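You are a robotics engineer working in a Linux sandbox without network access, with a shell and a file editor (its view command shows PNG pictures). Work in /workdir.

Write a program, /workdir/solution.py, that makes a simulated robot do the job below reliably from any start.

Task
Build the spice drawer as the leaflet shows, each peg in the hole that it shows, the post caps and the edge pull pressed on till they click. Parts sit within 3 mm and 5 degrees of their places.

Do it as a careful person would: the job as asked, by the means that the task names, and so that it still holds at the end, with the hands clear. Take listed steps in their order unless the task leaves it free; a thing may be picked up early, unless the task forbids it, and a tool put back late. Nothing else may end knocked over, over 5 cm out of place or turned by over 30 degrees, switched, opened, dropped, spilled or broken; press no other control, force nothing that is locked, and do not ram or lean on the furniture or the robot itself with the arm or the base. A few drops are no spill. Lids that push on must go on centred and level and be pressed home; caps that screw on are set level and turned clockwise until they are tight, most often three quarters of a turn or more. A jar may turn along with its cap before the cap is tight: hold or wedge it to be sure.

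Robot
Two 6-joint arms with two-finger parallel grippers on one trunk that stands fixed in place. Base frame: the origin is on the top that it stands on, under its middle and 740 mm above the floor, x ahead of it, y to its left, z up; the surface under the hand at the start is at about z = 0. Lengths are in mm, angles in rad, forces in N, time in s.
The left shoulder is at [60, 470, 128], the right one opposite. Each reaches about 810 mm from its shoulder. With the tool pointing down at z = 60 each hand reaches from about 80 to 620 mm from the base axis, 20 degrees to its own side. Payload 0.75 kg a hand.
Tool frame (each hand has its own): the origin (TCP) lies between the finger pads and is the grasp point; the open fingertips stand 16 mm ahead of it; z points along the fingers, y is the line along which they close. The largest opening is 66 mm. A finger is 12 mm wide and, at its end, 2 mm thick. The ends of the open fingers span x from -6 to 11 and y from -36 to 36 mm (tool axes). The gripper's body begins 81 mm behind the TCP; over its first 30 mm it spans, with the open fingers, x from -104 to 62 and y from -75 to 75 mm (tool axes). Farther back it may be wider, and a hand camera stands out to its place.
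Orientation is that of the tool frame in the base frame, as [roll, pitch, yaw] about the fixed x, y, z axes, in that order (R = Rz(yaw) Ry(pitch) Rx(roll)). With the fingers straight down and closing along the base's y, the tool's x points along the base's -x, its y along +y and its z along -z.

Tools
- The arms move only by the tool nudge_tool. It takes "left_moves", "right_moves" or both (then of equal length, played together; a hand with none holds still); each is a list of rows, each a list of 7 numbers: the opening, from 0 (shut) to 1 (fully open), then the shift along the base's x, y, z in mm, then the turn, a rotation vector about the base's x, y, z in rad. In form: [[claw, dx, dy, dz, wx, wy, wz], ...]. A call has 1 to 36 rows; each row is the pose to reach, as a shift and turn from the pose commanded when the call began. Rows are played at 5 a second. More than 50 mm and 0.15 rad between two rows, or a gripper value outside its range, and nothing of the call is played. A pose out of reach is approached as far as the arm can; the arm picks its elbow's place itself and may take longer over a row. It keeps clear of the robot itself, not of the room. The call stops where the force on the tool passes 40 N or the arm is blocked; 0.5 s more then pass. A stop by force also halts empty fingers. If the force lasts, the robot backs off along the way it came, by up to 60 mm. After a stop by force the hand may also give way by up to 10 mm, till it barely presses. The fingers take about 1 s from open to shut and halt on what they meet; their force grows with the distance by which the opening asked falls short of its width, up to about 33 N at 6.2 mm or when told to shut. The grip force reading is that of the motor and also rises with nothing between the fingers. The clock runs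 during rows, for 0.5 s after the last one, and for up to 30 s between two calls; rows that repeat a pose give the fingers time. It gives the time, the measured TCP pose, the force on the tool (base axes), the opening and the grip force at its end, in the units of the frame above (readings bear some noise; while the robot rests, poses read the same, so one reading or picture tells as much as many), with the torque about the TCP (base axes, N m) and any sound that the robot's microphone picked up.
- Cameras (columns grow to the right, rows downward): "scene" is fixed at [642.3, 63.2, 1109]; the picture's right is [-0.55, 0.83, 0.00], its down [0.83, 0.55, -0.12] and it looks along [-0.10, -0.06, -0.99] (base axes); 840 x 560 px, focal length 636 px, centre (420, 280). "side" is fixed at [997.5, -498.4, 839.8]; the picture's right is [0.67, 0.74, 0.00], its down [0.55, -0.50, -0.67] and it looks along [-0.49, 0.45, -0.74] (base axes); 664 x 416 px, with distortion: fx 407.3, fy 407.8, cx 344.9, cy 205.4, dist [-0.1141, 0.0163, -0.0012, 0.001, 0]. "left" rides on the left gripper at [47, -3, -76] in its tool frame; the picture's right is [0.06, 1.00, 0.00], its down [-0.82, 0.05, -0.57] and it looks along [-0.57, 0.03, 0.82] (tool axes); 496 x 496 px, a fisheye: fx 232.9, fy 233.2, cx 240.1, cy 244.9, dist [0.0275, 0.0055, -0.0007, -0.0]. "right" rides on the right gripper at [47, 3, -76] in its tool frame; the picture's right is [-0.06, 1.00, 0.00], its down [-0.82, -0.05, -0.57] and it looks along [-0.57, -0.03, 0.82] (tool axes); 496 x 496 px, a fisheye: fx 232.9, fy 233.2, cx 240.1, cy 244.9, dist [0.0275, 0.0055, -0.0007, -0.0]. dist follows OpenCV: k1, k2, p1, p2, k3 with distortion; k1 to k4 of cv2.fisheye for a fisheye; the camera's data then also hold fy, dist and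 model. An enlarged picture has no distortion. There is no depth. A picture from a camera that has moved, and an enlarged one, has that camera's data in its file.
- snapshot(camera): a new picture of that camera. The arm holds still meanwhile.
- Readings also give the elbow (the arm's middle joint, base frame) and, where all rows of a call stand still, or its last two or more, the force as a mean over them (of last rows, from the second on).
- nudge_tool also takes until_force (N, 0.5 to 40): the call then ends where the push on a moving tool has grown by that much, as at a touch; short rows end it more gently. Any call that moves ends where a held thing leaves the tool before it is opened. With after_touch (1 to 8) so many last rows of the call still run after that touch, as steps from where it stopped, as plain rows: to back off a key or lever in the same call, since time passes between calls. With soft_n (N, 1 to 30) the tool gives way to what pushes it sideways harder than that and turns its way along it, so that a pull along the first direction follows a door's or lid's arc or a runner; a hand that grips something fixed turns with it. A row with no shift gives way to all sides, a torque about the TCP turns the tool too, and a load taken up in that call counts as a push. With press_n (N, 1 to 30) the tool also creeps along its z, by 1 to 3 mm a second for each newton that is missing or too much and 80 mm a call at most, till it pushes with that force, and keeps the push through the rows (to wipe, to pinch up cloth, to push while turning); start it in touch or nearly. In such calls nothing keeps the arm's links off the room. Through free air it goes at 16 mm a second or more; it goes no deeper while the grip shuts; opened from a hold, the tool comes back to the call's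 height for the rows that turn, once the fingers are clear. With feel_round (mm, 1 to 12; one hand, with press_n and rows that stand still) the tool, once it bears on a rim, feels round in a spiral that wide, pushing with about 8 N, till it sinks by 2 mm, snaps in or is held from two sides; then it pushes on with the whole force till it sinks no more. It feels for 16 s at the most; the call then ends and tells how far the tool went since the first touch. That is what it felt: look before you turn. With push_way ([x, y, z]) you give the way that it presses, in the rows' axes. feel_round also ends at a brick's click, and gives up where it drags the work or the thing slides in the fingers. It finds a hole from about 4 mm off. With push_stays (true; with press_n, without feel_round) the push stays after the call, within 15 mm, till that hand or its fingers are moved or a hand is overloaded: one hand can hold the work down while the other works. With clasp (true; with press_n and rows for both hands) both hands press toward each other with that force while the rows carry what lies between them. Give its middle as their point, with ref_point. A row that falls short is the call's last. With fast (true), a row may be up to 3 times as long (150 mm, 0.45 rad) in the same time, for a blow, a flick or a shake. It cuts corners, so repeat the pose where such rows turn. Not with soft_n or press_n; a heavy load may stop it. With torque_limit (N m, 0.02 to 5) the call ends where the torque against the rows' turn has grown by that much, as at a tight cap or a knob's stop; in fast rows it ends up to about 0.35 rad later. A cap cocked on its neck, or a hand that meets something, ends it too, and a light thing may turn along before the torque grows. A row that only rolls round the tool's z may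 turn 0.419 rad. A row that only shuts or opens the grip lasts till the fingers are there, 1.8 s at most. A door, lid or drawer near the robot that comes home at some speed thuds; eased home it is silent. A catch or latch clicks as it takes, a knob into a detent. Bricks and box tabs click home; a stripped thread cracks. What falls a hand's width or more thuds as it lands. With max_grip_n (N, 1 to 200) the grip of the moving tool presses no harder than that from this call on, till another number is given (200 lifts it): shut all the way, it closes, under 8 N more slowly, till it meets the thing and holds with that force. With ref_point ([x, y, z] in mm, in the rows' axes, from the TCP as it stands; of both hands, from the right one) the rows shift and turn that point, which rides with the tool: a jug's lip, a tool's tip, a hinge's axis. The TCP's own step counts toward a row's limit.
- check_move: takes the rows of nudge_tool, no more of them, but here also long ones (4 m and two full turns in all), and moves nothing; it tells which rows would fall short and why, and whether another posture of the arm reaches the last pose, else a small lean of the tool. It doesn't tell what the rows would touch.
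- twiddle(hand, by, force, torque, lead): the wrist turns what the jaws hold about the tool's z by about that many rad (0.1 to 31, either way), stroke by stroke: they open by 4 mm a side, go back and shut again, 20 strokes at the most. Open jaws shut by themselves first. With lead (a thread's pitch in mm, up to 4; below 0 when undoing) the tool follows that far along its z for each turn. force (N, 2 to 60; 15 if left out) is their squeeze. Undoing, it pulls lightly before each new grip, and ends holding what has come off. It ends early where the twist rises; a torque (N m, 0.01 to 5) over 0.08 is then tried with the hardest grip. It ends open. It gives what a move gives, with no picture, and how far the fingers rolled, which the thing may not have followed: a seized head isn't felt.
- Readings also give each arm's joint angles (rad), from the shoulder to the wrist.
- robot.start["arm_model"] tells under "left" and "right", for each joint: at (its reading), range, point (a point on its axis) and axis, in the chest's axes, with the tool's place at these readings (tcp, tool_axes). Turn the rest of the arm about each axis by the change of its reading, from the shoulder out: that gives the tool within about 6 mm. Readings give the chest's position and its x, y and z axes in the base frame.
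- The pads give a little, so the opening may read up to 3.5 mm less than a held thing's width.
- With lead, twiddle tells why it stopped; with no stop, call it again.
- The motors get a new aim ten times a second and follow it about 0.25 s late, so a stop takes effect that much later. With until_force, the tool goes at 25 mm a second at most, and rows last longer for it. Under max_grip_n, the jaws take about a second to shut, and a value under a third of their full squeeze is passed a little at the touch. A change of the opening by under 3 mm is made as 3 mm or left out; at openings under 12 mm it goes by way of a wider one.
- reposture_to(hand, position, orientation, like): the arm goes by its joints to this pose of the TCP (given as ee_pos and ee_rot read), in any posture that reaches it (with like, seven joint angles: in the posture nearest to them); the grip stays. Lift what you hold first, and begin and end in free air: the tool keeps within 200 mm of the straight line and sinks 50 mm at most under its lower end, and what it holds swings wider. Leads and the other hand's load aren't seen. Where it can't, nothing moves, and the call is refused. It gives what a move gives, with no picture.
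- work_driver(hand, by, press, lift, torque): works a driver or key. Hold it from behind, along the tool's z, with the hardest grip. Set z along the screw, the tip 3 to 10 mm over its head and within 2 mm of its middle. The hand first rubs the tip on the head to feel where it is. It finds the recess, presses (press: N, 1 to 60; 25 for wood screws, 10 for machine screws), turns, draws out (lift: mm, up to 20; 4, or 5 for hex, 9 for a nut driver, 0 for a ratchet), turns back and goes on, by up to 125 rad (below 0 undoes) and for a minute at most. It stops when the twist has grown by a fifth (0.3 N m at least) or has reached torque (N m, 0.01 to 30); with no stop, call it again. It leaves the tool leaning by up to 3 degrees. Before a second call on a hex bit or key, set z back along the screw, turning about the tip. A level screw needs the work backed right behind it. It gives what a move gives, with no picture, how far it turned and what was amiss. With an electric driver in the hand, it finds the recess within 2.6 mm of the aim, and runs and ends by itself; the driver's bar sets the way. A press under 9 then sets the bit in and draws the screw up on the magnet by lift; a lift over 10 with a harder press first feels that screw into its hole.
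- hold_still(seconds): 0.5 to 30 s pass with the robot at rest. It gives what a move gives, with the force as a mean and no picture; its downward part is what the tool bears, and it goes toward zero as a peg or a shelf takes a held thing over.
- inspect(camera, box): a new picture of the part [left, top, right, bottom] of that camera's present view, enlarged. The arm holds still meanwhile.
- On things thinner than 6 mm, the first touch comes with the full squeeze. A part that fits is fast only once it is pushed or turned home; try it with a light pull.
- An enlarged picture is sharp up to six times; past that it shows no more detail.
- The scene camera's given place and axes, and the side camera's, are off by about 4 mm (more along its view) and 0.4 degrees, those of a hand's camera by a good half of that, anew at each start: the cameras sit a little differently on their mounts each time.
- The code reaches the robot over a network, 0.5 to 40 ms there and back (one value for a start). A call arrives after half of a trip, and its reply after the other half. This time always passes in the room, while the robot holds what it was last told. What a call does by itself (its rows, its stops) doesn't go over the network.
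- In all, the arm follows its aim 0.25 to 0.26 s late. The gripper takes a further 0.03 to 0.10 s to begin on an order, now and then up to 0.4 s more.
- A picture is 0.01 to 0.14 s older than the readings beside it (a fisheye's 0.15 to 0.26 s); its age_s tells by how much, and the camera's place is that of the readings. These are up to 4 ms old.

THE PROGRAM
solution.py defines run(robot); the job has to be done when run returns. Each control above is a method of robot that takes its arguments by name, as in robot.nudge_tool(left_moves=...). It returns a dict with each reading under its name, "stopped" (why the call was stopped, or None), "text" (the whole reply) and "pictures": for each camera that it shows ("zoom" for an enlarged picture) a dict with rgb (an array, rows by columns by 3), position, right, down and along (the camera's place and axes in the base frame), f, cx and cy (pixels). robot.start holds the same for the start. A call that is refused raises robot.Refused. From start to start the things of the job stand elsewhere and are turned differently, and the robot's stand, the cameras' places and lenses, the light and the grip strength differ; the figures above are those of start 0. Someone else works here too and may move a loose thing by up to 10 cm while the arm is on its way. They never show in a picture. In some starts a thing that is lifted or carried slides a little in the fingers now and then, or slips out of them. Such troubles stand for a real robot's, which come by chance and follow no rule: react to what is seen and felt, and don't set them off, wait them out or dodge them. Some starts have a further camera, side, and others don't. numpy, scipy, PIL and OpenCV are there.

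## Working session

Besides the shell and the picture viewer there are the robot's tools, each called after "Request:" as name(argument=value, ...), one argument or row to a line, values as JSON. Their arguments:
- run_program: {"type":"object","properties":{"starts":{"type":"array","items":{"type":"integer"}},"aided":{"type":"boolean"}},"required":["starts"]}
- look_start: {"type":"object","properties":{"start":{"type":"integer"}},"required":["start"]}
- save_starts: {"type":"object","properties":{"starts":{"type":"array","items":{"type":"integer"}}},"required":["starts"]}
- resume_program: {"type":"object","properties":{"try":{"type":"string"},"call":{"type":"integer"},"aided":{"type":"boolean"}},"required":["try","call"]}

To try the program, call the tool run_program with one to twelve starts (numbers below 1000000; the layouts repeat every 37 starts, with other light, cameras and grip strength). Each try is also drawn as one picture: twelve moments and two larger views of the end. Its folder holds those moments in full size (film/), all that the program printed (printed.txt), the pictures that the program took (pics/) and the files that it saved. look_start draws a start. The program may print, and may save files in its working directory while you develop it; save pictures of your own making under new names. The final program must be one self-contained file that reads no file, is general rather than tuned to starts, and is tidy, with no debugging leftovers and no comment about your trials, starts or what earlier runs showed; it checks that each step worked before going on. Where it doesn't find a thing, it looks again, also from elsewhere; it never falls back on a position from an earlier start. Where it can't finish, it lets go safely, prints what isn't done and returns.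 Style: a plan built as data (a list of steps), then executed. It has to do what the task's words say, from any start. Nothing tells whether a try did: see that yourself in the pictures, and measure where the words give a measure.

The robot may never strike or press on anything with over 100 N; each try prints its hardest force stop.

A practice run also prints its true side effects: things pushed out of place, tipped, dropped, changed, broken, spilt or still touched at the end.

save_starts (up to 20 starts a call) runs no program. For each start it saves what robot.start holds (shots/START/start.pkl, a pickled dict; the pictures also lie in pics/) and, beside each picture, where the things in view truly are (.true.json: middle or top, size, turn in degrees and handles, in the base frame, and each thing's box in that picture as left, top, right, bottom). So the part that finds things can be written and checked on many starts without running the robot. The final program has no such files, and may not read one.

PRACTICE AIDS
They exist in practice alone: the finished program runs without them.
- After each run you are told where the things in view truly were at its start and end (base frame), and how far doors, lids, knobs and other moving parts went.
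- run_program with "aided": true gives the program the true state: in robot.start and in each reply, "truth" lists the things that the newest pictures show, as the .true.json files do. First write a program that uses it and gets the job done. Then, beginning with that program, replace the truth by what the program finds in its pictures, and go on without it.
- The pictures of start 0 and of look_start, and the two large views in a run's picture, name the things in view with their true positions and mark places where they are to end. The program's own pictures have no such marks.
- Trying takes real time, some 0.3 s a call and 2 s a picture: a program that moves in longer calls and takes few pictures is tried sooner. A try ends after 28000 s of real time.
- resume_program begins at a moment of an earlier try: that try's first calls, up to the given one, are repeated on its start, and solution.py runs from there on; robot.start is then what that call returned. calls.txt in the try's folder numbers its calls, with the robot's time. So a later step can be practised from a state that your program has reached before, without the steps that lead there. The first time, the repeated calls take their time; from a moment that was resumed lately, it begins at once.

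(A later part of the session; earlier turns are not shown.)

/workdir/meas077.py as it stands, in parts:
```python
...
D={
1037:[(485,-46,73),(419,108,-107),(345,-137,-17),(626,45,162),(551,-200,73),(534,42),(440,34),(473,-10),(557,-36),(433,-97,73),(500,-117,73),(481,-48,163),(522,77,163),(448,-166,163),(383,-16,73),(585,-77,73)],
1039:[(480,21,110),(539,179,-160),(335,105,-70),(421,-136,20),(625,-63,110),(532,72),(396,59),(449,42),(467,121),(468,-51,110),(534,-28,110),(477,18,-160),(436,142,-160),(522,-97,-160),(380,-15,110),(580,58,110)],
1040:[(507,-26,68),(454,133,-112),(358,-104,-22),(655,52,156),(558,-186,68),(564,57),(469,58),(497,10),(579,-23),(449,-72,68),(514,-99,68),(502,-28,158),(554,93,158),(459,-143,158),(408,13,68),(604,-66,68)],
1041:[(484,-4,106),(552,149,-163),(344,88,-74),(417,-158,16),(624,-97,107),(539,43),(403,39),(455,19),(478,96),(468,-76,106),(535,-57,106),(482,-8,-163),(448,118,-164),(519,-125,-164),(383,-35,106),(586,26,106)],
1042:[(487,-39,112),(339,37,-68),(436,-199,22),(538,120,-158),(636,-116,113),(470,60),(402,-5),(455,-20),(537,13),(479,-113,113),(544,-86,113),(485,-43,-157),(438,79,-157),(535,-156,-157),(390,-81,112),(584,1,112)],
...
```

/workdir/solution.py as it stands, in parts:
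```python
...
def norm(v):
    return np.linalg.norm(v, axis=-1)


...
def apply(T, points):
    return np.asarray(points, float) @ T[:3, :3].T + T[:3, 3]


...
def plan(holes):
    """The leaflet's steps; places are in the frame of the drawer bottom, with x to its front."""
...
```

```bash
cd /workdir && cat src/plan.py src/kinds.py
```

```text
# ---------------------------------------------------------------- choosing grips and hand-overs

PICK_SPREAD, PASS_SPREAD, RELEASE_SPREAD = 20.0, 17.0, 9.0
STAND_OFF, LIFT, HAND_OVER_COST = 45.0, 32.0, 2.5


@dataclass
class Grips:
    """Grips of one hand on a part: tool poses in the part's frame, widths and costs."""
    arm: object
    G: np.ndarray
    width: np.ndarray
    cost: np.ndarray

    def __getitem__(self, some):
        return Grips(self.arm, self.G[some], self.width[some], self.cost[some])

    def sample(self, count):
        """The best few and an even spread of the others that can be used."""
        order = np.argsort(self.cost)[:np.isfinite(self.cost).sum()]
        return self[order[np.unique((np.linspace(0, 1, count) ** 1.5 * (len(order) - 1)).astype(int))] if len(order) else order]


@dataclass
class Route:
    """The grips by which a part travels, and its poses where one hand passes it to the next."""
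    cost: float
    grips: list
    meetings: list


def reach_cost(arm, tools, rise):
    """The worst awkwardness at a grip, backed off from it, and lifted with the part."""
    return np.max([awkwardness(arm.posture(T)) for T in (tools, tools @ at(0, 0, -STAND_OFF), shifted(tools, UP * rise))], 0)


def tightness(tools, widths, spread, obstacles):
    """A cost for how near the hand comes to the obstacles on its way to a grip; infinite if it touches."""
    room = np.full(len(tools), 8.0)
    for width, back in itertools.product(np.unique(widths), (0, 0.4, 1)):
        some = (widths == width) & (room > 1)
        if some.any():
            hand = hand_blocks(min(66, width + spread), width).at(tools[some] @ at(0, 0, -back * STAND_OFF))
            room[some] = np.minimum(room[some], hand.clearance(obstacles, 8.0))
    return np.where(room > 1, 1.5 * ramp(room, 8, 1) ** 2, np.inf)


def access_cost(arm, tools, width, rise, spread, obstacles):
    """What it costs a hand to work at each of the tool poses."""
    cost, width = np.full(tools.shape[:-2], np.inf), np.broadcast_to(width, tools.shape[:-2])
    some = tools[..., 2, 2] < 0.1
    cost[some] = reach_cost(arm, tools[some], rise)
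    some = np.isfinite(cost)
    cost[some] += tightness(tools[some], width[some], spread, obstacles)
    some = np.isfinite(cost)
    cost[some] += 2 / np.maximum(ramp(link_blocks(arm.shoulder, arm.posture(tools[some])).clearance(obstacles, 20.0), 4, 20), 1e-9) - 2
    return np.where(cost < 50, cost, np.inf)


def grips_at(arm, kind, T, rise, spread, obstacles, extra=0.0):
    """All of a hand's grips on a part at T: one row for each turn that leaves the part the same."""
    G, width, weakness = kind.grips
    G = kind.turns[:, None] @ G
    return Grips(arm, G, np.broadcast_to(width, G.shape[:2]), access_cost(arm, T @ G, width, rise, spread, obstacles) + weakness + extra)


def meeting_tools(arm):
    """Poses over the middle of the table at which a hand can comfortably hold a part out."""
    grid = np.meshgrid((370, 430, 490), (-70, 0, 70), (200, 250), np.arange(-135, 16, 15) * DEG * arm.side,
                       np.arange(0, 1.7, 0.2), np.arange(-150, 151, 30) * DEG)
    x, y, z, heading, pitch, roll = (a.ravel() for a in grid)
    tools = tool_pose(np.c_[x, y, z], heading, pitch) @ rot_z(roll)
    cost = reach_cost(arm, tools, 0) + (z - 200) / 500
    return tools[cost < 1.2], cost[cost < 1.2]


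def fitting_pairs(givers, takers, count):
    """For the cheapest givers' grips, the best of the takers' that can hold the part at the same time: a cost and two indices."""
    depths, radii = np.array([12, 2, -15, -45, -95, -150]), np.array([5, 7, 9, 14, 25, 35])
    spines = [g.G[:, None, :3, 3] + depths[:, None] * g.G[:, None, :3, 2] for g in (givers, takers)]
    cost = givers.cost[:, None] + takers.cost
    for i, j in itertools.product(range(len(depths)), repeat=2):
        cost[norm(spines[0][:, None, i] - spines[1][:, j]) < radii[i] + radii[j]] = np.inf
    giving, taking = (hand_blocks(g.width.max() + spread, g.width.min(), 3.0) for g, spread in ((givers, RELEASE_SPREAD), (takers, PASS_SPREAD)))
    best, partner = np.full(len(cost), np.inf), np.zeros(len(cost), int)
    for _ in range(40):
        cost[cost >= np.minimum(best[:, None], np.sort(best)[:count][-1])] = np.inf
        a, b = np.unravel_index(np.argsort(cost, None)[:min(800, np.isfinite(cost).sum())], cost.shape)
        if not len(a):
            break
        between = inv(givers.G[a]) @ takers.G[b]
        room = taking.at(between).clearance(giving)
        some = room > 2.5
        for T in (between @ at(0, 0, -30), at(0, 0, 30) @ between):
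            room[some] = np.minimum(room[some], taking.at(T[some]).clearance(giving))
        for i, j, total in zip(a, b, np.where(room > 2.5, cost[a, b] + 2 * ramp(room, 10, 2.5) ** 2, np.inf)):
            if total < best[i]:
                best[i], partner[i] = total, j
        cost[a, b] = np.inf
    return [(best[i], i, partner[i]) for i in np.argsort(best)[:count] if np.isfinite(best[i])]


def hand_overs(kind, givers, tails, obstacles, count=30):
    """Routes that begin with one of the givers' grips and go on, by a hand-over, with one of the tails."""
    if not len(givers.G) or not tails:
        return []
    takers = Grips(givers.arm.other, *map(np.array, zip(*[(r.grips[0].G, r.grips[0].width, r.cost) for r in tails])))
    tools, ease = meeting_tools(givers.arm)
    routes = []
    for cost, i, j in fitting_pairs(givers, takers, count):
        parts = tools @ inv(givers.G[i])
        total = ease + reach_cost(takers.arm, parts @ takers.G[j], 0)
        best = np.argsort(total)[:60:4]
        sides = [Blocks.joined([hand_blocks(g.width + PASS_SPREAD).at(parts[best] @ g.G @ at(0, 0, -back)) for back in (0, STAND_OFF)]
                               + [link_blocks(g.arm.shoulder, g.arm.posture(parts[best] @ g.G))]) for g in (givers[i], takers[j])]
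        room = Blocks.joined(sides + [kind.shape.blocks.at(parts[best])]).clearance(obstacles, 25.0)
        best = best[(room >= 25) & np.isfinite(total[best])]
        if len(best):
            routes.append(Route(cost + total[best[0]] + HAND_OVER_COST, [givers[i]] + tails[j].grips, [parts[best[0]]] + tails[j].meetings))
    return routes


def best_route(kind, direct, givers, ends, obstacles, most=3):
    """The cheapest of the direct routes and those with hand-overs from the givers' grips to each arm's ends (as grips_at gives them)."""
    routes, tails, turns = [Route(np.inf, [], [])] + direct, {}, kind.turns[::max(1, len(kind.turns) // 8)]
    for arm in ends:
        last = Grips(arm, *kind.grips[:2], ends[arm].cost.min(0)).sample(220)
        tails[arm] = [Route(cost, [Grips(arm, T @ G, width, cost)], []) for T in turns for G, width, cost in zip(last.G, last.width, last.cost)]
    for more in reversed(range(most)):
        for grips in givers:
            least = grips.cost.min(initial=np.inf) + min([r.cost for r in tails[grips.arm.other]], default=np.inf) + HAND_OVER_COST
            if least < min(r.cost for r in routes):
                routes += hand_overs(kind, grips, tails[grips.arm.other], obstacles)
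        if not more or np.isfinite(min(r.cost for r in routes)):
            break
        tails = {arm: hand_overs(kind, Grips(arm, *kind.grips).sample(120), tails[arm.other], obstacles, 120) for arm in ends}
    return min(routes, key=lambda r: r.cost)


def route_from_rest(kind, T, ends, obstacles, most):
    """The cheapest route for a part that rests at T."""
    direct, givers = [], []
    for arm in ends:
        starts = grips_at(arm, kind, T, LIFT, PICK_SPREAD, obstacles)
        first = starts[starts.cost.argmin(0), np.arange(starts.cost.shape[1])]
        total = first.cost + ends[arm].cost.min(0)
        direct.append(Route(total.min(), [first[total.argmin()]], []))
        givers.append(first.sample(220))
    return best_route(kind, direct, givers, ends, obstacles, most)


# ---------------------------------------------------------------- the hand and the ways to hold each kind of part

FINGER_SLICES = (0, 5, 11, 18, 28, 42, 62, 97)
HAND_BODY = [box(-20, 33, -75, 75, -112, -81), box(36, 64, -18, 18, -100, -74), box(-104, -60, -25, 25, -145, -85),
             box(-30, 35, -40, 40, -225, -112)]
LINKS = [Shape(boxes, spacing=1e3) for boxes in ([square(22, 170, 300), box(-30, 80, -52, 52, 270, 330)],
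                                                 [box(-25, 25, -50, 50, -25, 55), box(-20, 20, -27, 27, 55, 200)], [box(-25, 25, -40, 40, -110, 22)])]
HAND_CAMERA = np.array([47.0, 0.0, -76.0])
PAD = np.array([(x, 0, z) for x in np.arange(-3, 8, 2.5) for z in np.arange(-5, 16, 2.5)])
PAD_MIDDLE = at(2, 0, 6)
OPEN_FINGERS = Lines([line for s in (-1, 1) for line in [((8, s * 36.6, 15), (14.7, s * 46.2, -14)), ((-4.4, s * 34.3, 14), (-11.8, s * 34.3, -30)),
                                                         ((-3, s * 34.1, 16), (5, s * 32.5, 16))]])


def finger_boxes(opening, closing=None):
    """The two tapering fingers in the tool's frame; with closing, all the room that they sweep as they shut to that width."""
    inner = (opening if closing is None else closing) / 2
    return [box(-4.2 - 0.168 * far, 7.6 + 0.24 * far, s * inner, s * (opening / 2 + min(2.5 + 0.33 * far, 26)), 16 - far, 16 - near)
            for s in (-1, 1) for near, far in zip(FINGER_SLICES, FINGER_SLICES[1:])]


def hand_blocks(opening, closing=None, margin=4.0):
    return Blocks.joined([Blocks.of(finger_boxes(opening, closing)), Blocks.of(HAND_BODY, margin)])


def link_poses(shoulder, q):
    _, upper, elbow, fore, _, _ = arm_frames(shoulder, q)
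    return upper @ rot_y(-ELBOW_SET), elbow, fore


def link_blocks(shoulder, q):
    return Blocks.joined([shape.blocks.at(T) for shape, T in zip(LINKS, link_poses(shoulder, q))])


@dataclass
class Faces:
    """Two opposite faces to grip: the middle plane (x and z of frame), its outline, and where on it the pads may lie."""
    frame: np.ndarray
    width: float
    outline: tuple
    xs: tuple
    zs: tuple
    least_cover: float = 0.55
    cost: float = 0.0
    margin: float = 4.0


class Kind:
    """A kind of thing: its shape and colour, the turns that leave it the same, its grips, the noses that go in first,
    the ways it can rest on a top (the best first), and the twins, turns that change its look by no more than some marks."""

    def __init__(self, name, shape, colour=None, faces=(), turns=1, lever=40.0, noses=((0, 0, -15),), rests=(SAME,), twins=(), marks=None, margin=0.0):
        self.name, self.shape, self.colour, self.faces = name, shape, colour, faces
        self.lever, self.twins, self.marks, self.margin = lever, twins, marks, margin
        self.rests = [shifted(R, -UP * apply(R, shape.corners)[:, 2].min()) for R in rests]
        self.size = np.ptp(shape.corners, axis=0)
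        self.long = self.size.max() > 100
        self.turns, self.noses = rot_z(np.arange(turns) * 2 * np.pi / turns), np.array(noses, float)
        self._grips = None

    def blindness(self):
        """A cost for each grip with which the hand's camera can't see past the fingers to any of the noses."""
        back = inv(self.grips[0])
        rays = self.noses @ back[:, :3, :3].transpose(0, 2, 1) + back[:, None, :3, 3] - HAND_CAMERA
        angle = np.arctan2(-rays[..., 0], rays[..., 2]) / DEG
        return 2 * (ramp(angle, 15, 27) + ramp(angle, -12, -24)).min(1)

    @property
    def grips(self):
        """Tool poses in the part's frame, with the width of each grip and a cost for its weakness."""
        if self._grips is None:
            self._grips = [np.concatenate(column) for column in zip(*map(self._grips_on, self.faces))]
        return self._grips

    def shun(self, G):
        """Makes the grips that are like one that failed cost more."""
        grips, _, cost = self.grips
        D = inv(self.turns @ G)[:, None] @ grips
        cost += 1.5 * np.exp(-(norm(D[..., :3, 3]) / 20) ** 2 - (4 - np.einsum("...ii", D)) / 0.3 ** 2).max(0)

    def _grips_on(self, faces):
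        x, z, angle, roll = (a.ravel() for a in np.meshgrid(faces.xs, faces.zs, np.arange(-180, 180, 7.5) * DEG, (0, np.pi)))
        G = pose(np.c_[x, 0 * x, z]) @ rot_y(angle) @ rot_z(roll) @ inv(PAD_MIDDLE)
        P = G[:, None, :3, 3] + PAD @ G[:, :3, :3].transpose(0, 2, 1)
        x0, x1, z0, z1 = faces.outline
        cover = ((P[..., 0] > x0) & (P[..., 0] < x1) & (P[..., 2] > z0) & (P[..., 2] < z1)).mean(1)
        G, cover = faces.frame @ G[cover >= faces.least_cover], cover[cover >= faces.least_cover]
        hand = hand_blocks(faces.width + 20, faces.width + 1.6)
        hand.half = hand.half + np.multiply(faces.margin, (1, 0, 1))
        free = hand.at(G).clearance(self.shape.blocks, 1.0) > 0
        off_centre = norm((G @ PAD_MIDDLE)[:, :3, 3] - self.shape.middle)
        return G[free], np.full(free.sum(), faces.width), (faces.cost + 2 * (1 - cover) ** 2 + (off_centre / self.lever) ** 2)[free]


def panel_kind(name, shape, colour, turns=1, lever=60.0):
    """A panel is held by its faces; one that lies flat, by a pair of ribs or, if it is low enough, by its edges."""
    length, half, height = shape.boxes[0, 1]
    xs = np.arange(-8 * ((length - 14) // 8), length - 13, 8)
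    faces = [Faces(SAME, 2 * half, (-length, length, 0, height), xs[(np.abs(xs) < 50) | (xs % 16 == 0)], (height - 20, height - 13, height - 7, 12))]
    ribs = [b for b in shape.boxes if b[1, 2] == RIB_HEIGHT]
    for x in [rib[1, 0] + 3.5 for rib in ribs[::2]]:
        faces.append(Faces(at(x, half + 2.5) @ QUARTER, 15, (-2.5, 2.5, 0, RIB_HEIGHT), (8.5, 9.5), (27, 35, 43), 0.1, 1.0, 0.5))
    if height < 56:
        faces.append(Faces(at(0, 0, height / 2) @ LYING, height, (-length, length, -3, 3), (-24, 0, 24), (-10.5, -9, 9, 10.5), 0.1, 2.0, 0.5))
    rests = [SAME, LYING, inv(LYING)][:3 if ribs else 2]
    rib_edges = [[(x, y, z) for z in (1, RIB_HEIGHT - 1)] for rib in ribs for x in rib[:, 0] + (-0.05, 0.05) for y in rib[:, 1] + 0.05]
    return Kind(name, shape, colour, faces, turns, lever, [(-length, 0, 0), (length, 0, 0)], rests[::-1] if height < 56 else rests,
                half_turns((0, 0, shape.middle[2])) if ribs else (), Lines(rib_edges) if ribs else None)


def half_turns(point):
    return [turned_about(SAME, point, np.pi * axis) for axis in np.eye(3)]


QUARTER, LYING, UPSIDE_DOWN = rot_z(np.pi / 2), rot_x(np.pi / 2), rot_x(np.pi)
PEG_KIND = Kind("peg", PEG, "green", [Faces(SAME, 18, (-9, 9, 0, 55), [0], range(10, 51, 8), 0.7),
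                                      Faces(SAME, 18, (-9, 9, 0, 55), (-7, -4, 4, 7), (12, 26, 42), 0.5, 1.5)], turns=24, rests=(SAME, LYING))
POST_KIND = Kind("post", POST, "grey", [Faces(F, 22, (-11, 11, 0, 80), *where) for F in (SAME, QUARTER)
                                        for where in [([0], range(12, 73, 10), 0.8), ((-4, 4), (42, 62), 0.6, 1.5)]],
                 lever=50.0, rests=LYING @ rot_z(np.arange(4) * np.pi / 2), twins=rot_z(np.arange(1, 4) * np.pi / 2), marks=POST_SLOTS)
CAP_KIND = Kind("cap", CAP, "black", [Faces(SAME, 28.5, (-14, 14, -8, 4), range(-9, 10, 3), (-2, 3, 5.5), 0.25),
                                      Faces(SAME, 28.5, (-14, 14, -8, 4), (-14, -12, 12, 14), (-2, 1), 0.33, 1.0),
                                      Faces(SAME, 28.5, (-14, 14, -8, 4), range(-6, 7, 3), (-9.5, -7), 0.25, 0.5)],
                turns=4, lever=12.0, noses=[(0, 0, -25)], rests=(SAME, LYING), twins=half_turns(CAP.middle)[:1], marks=CAP_HOLLOW)
PULL_KIND = Kind("edge pull", PULL, "brass", [Faces(at(9.1, 0) @ QUARTER, 40.6, (-40, 40, -6, 2.6), range(-32, 33, 8), zs, 0.25, cost)
                                              for zs, cost in (((0, 2, 4), 0), ((-9.5, -7.5), 0.5))],
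                 noses=[(0, -40, -15), (0, 40, -15)], rests=(SAME, UPSIDE_DOWN), twins=half_turns(PULL.middle), marks=PULL_SEAM)
FRONT_KIND = panel_kind("oak front panel", FRONT, "oak", lever=40.0)
BACK_KIND = panel_kind("back panel", BACK, "grey")
RIBBED_KIND = panel_kind("ribbed side panel", RIBBED, "grey")
PLAIN_KIND = panel_kind("plain side panel", PLAIN, "grey", turns=2)
LONG_KIND = panel_kind("long divider", LONG, "yellow")
SHORT_KIND = panel_kind("short divider", SHORT, "yellow", turns=2)
BOTTOM_KIND, TRAY_KIND, RACK_KIND = Kind("drawer bottom", BOTTOM), Kind("tray", TRAY), Kind("rack", RACK)
LEAFLET_KIND = Kind("leaflet", LEAFLET, "grey", margin=8.0)
```

```bash
cd /workdir && cmp solution.py runs/077_start1048/solution.py && echo "same file as tested"; grep -nE "open\(|#dev|truth|pickle|np\.load|imread|imwrite" solution.py | head; grep -nE "^(import|from) " solution.py
cat >> meas077.py <<'EOF'
import solution as S
from scipy.optimize import linear_sum_assignment as lsa
holes=[(-66,64),(-22,30),(22,98),(66,30)]
want={}
for st in S.plan(holes):
    if isinstance(st,S.Step) and st.kind not in (S.CAP_KIND,S.PULL_KIND):
        T=[v for v in vars(st).values() if isinstance(v,np.ndarray) and v.shape==(4,4)][0]
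        c=st.kind.shape.corners; want.setdefault(st.kind.name,[]).append(S.apply(T,(c.min(0)+c.max(0))/2)[:2])
names=['post']*4+['peg']*4+['short divider']*2+['long divider','plain side panel','ribbed side panel','back panel','oak front panel']
print('----')
for s,r in D.items():
    x,y,t=r[0]; a=np.radians(t-90); R=np.array([[np.cos(a),np.sin(a)],[-np.sin(a),np.cos(a)]])
    e=[(min(np.linalg.norm(R@(np.array(p[:2])-(x,y))-w) for w in want[n]),n) for n,p in zip(names,r[1:])]
    print(s,'worst %.1f mm %s'%max(e))
EOF
./py meas077.py | sed -n '/----/,$p'
```

```text
same file as tested
10:import functools
11:import itertools
12:from dataclasses import dataclass
14:import cv2
15:import numpy as np
16:from scipy.spatial.transform import Rotation
----
1037 worst 1.4 mm back panel
1039 worst 1.5 mm long divider
1040 worst 1.9 mm long divider
1041 worst 2.0 mm back panel
1042 worst 2.6 mm back panel
1043 worst 1.4 mm oak front panel
1044 worst 2.1 mm oak front panel
1045 worst 2.0 mm oak front panel
1046 worst 1.3 mm back panel
1047 worst 1.5 mm long divider
1048 worst 2.3 mm post
```

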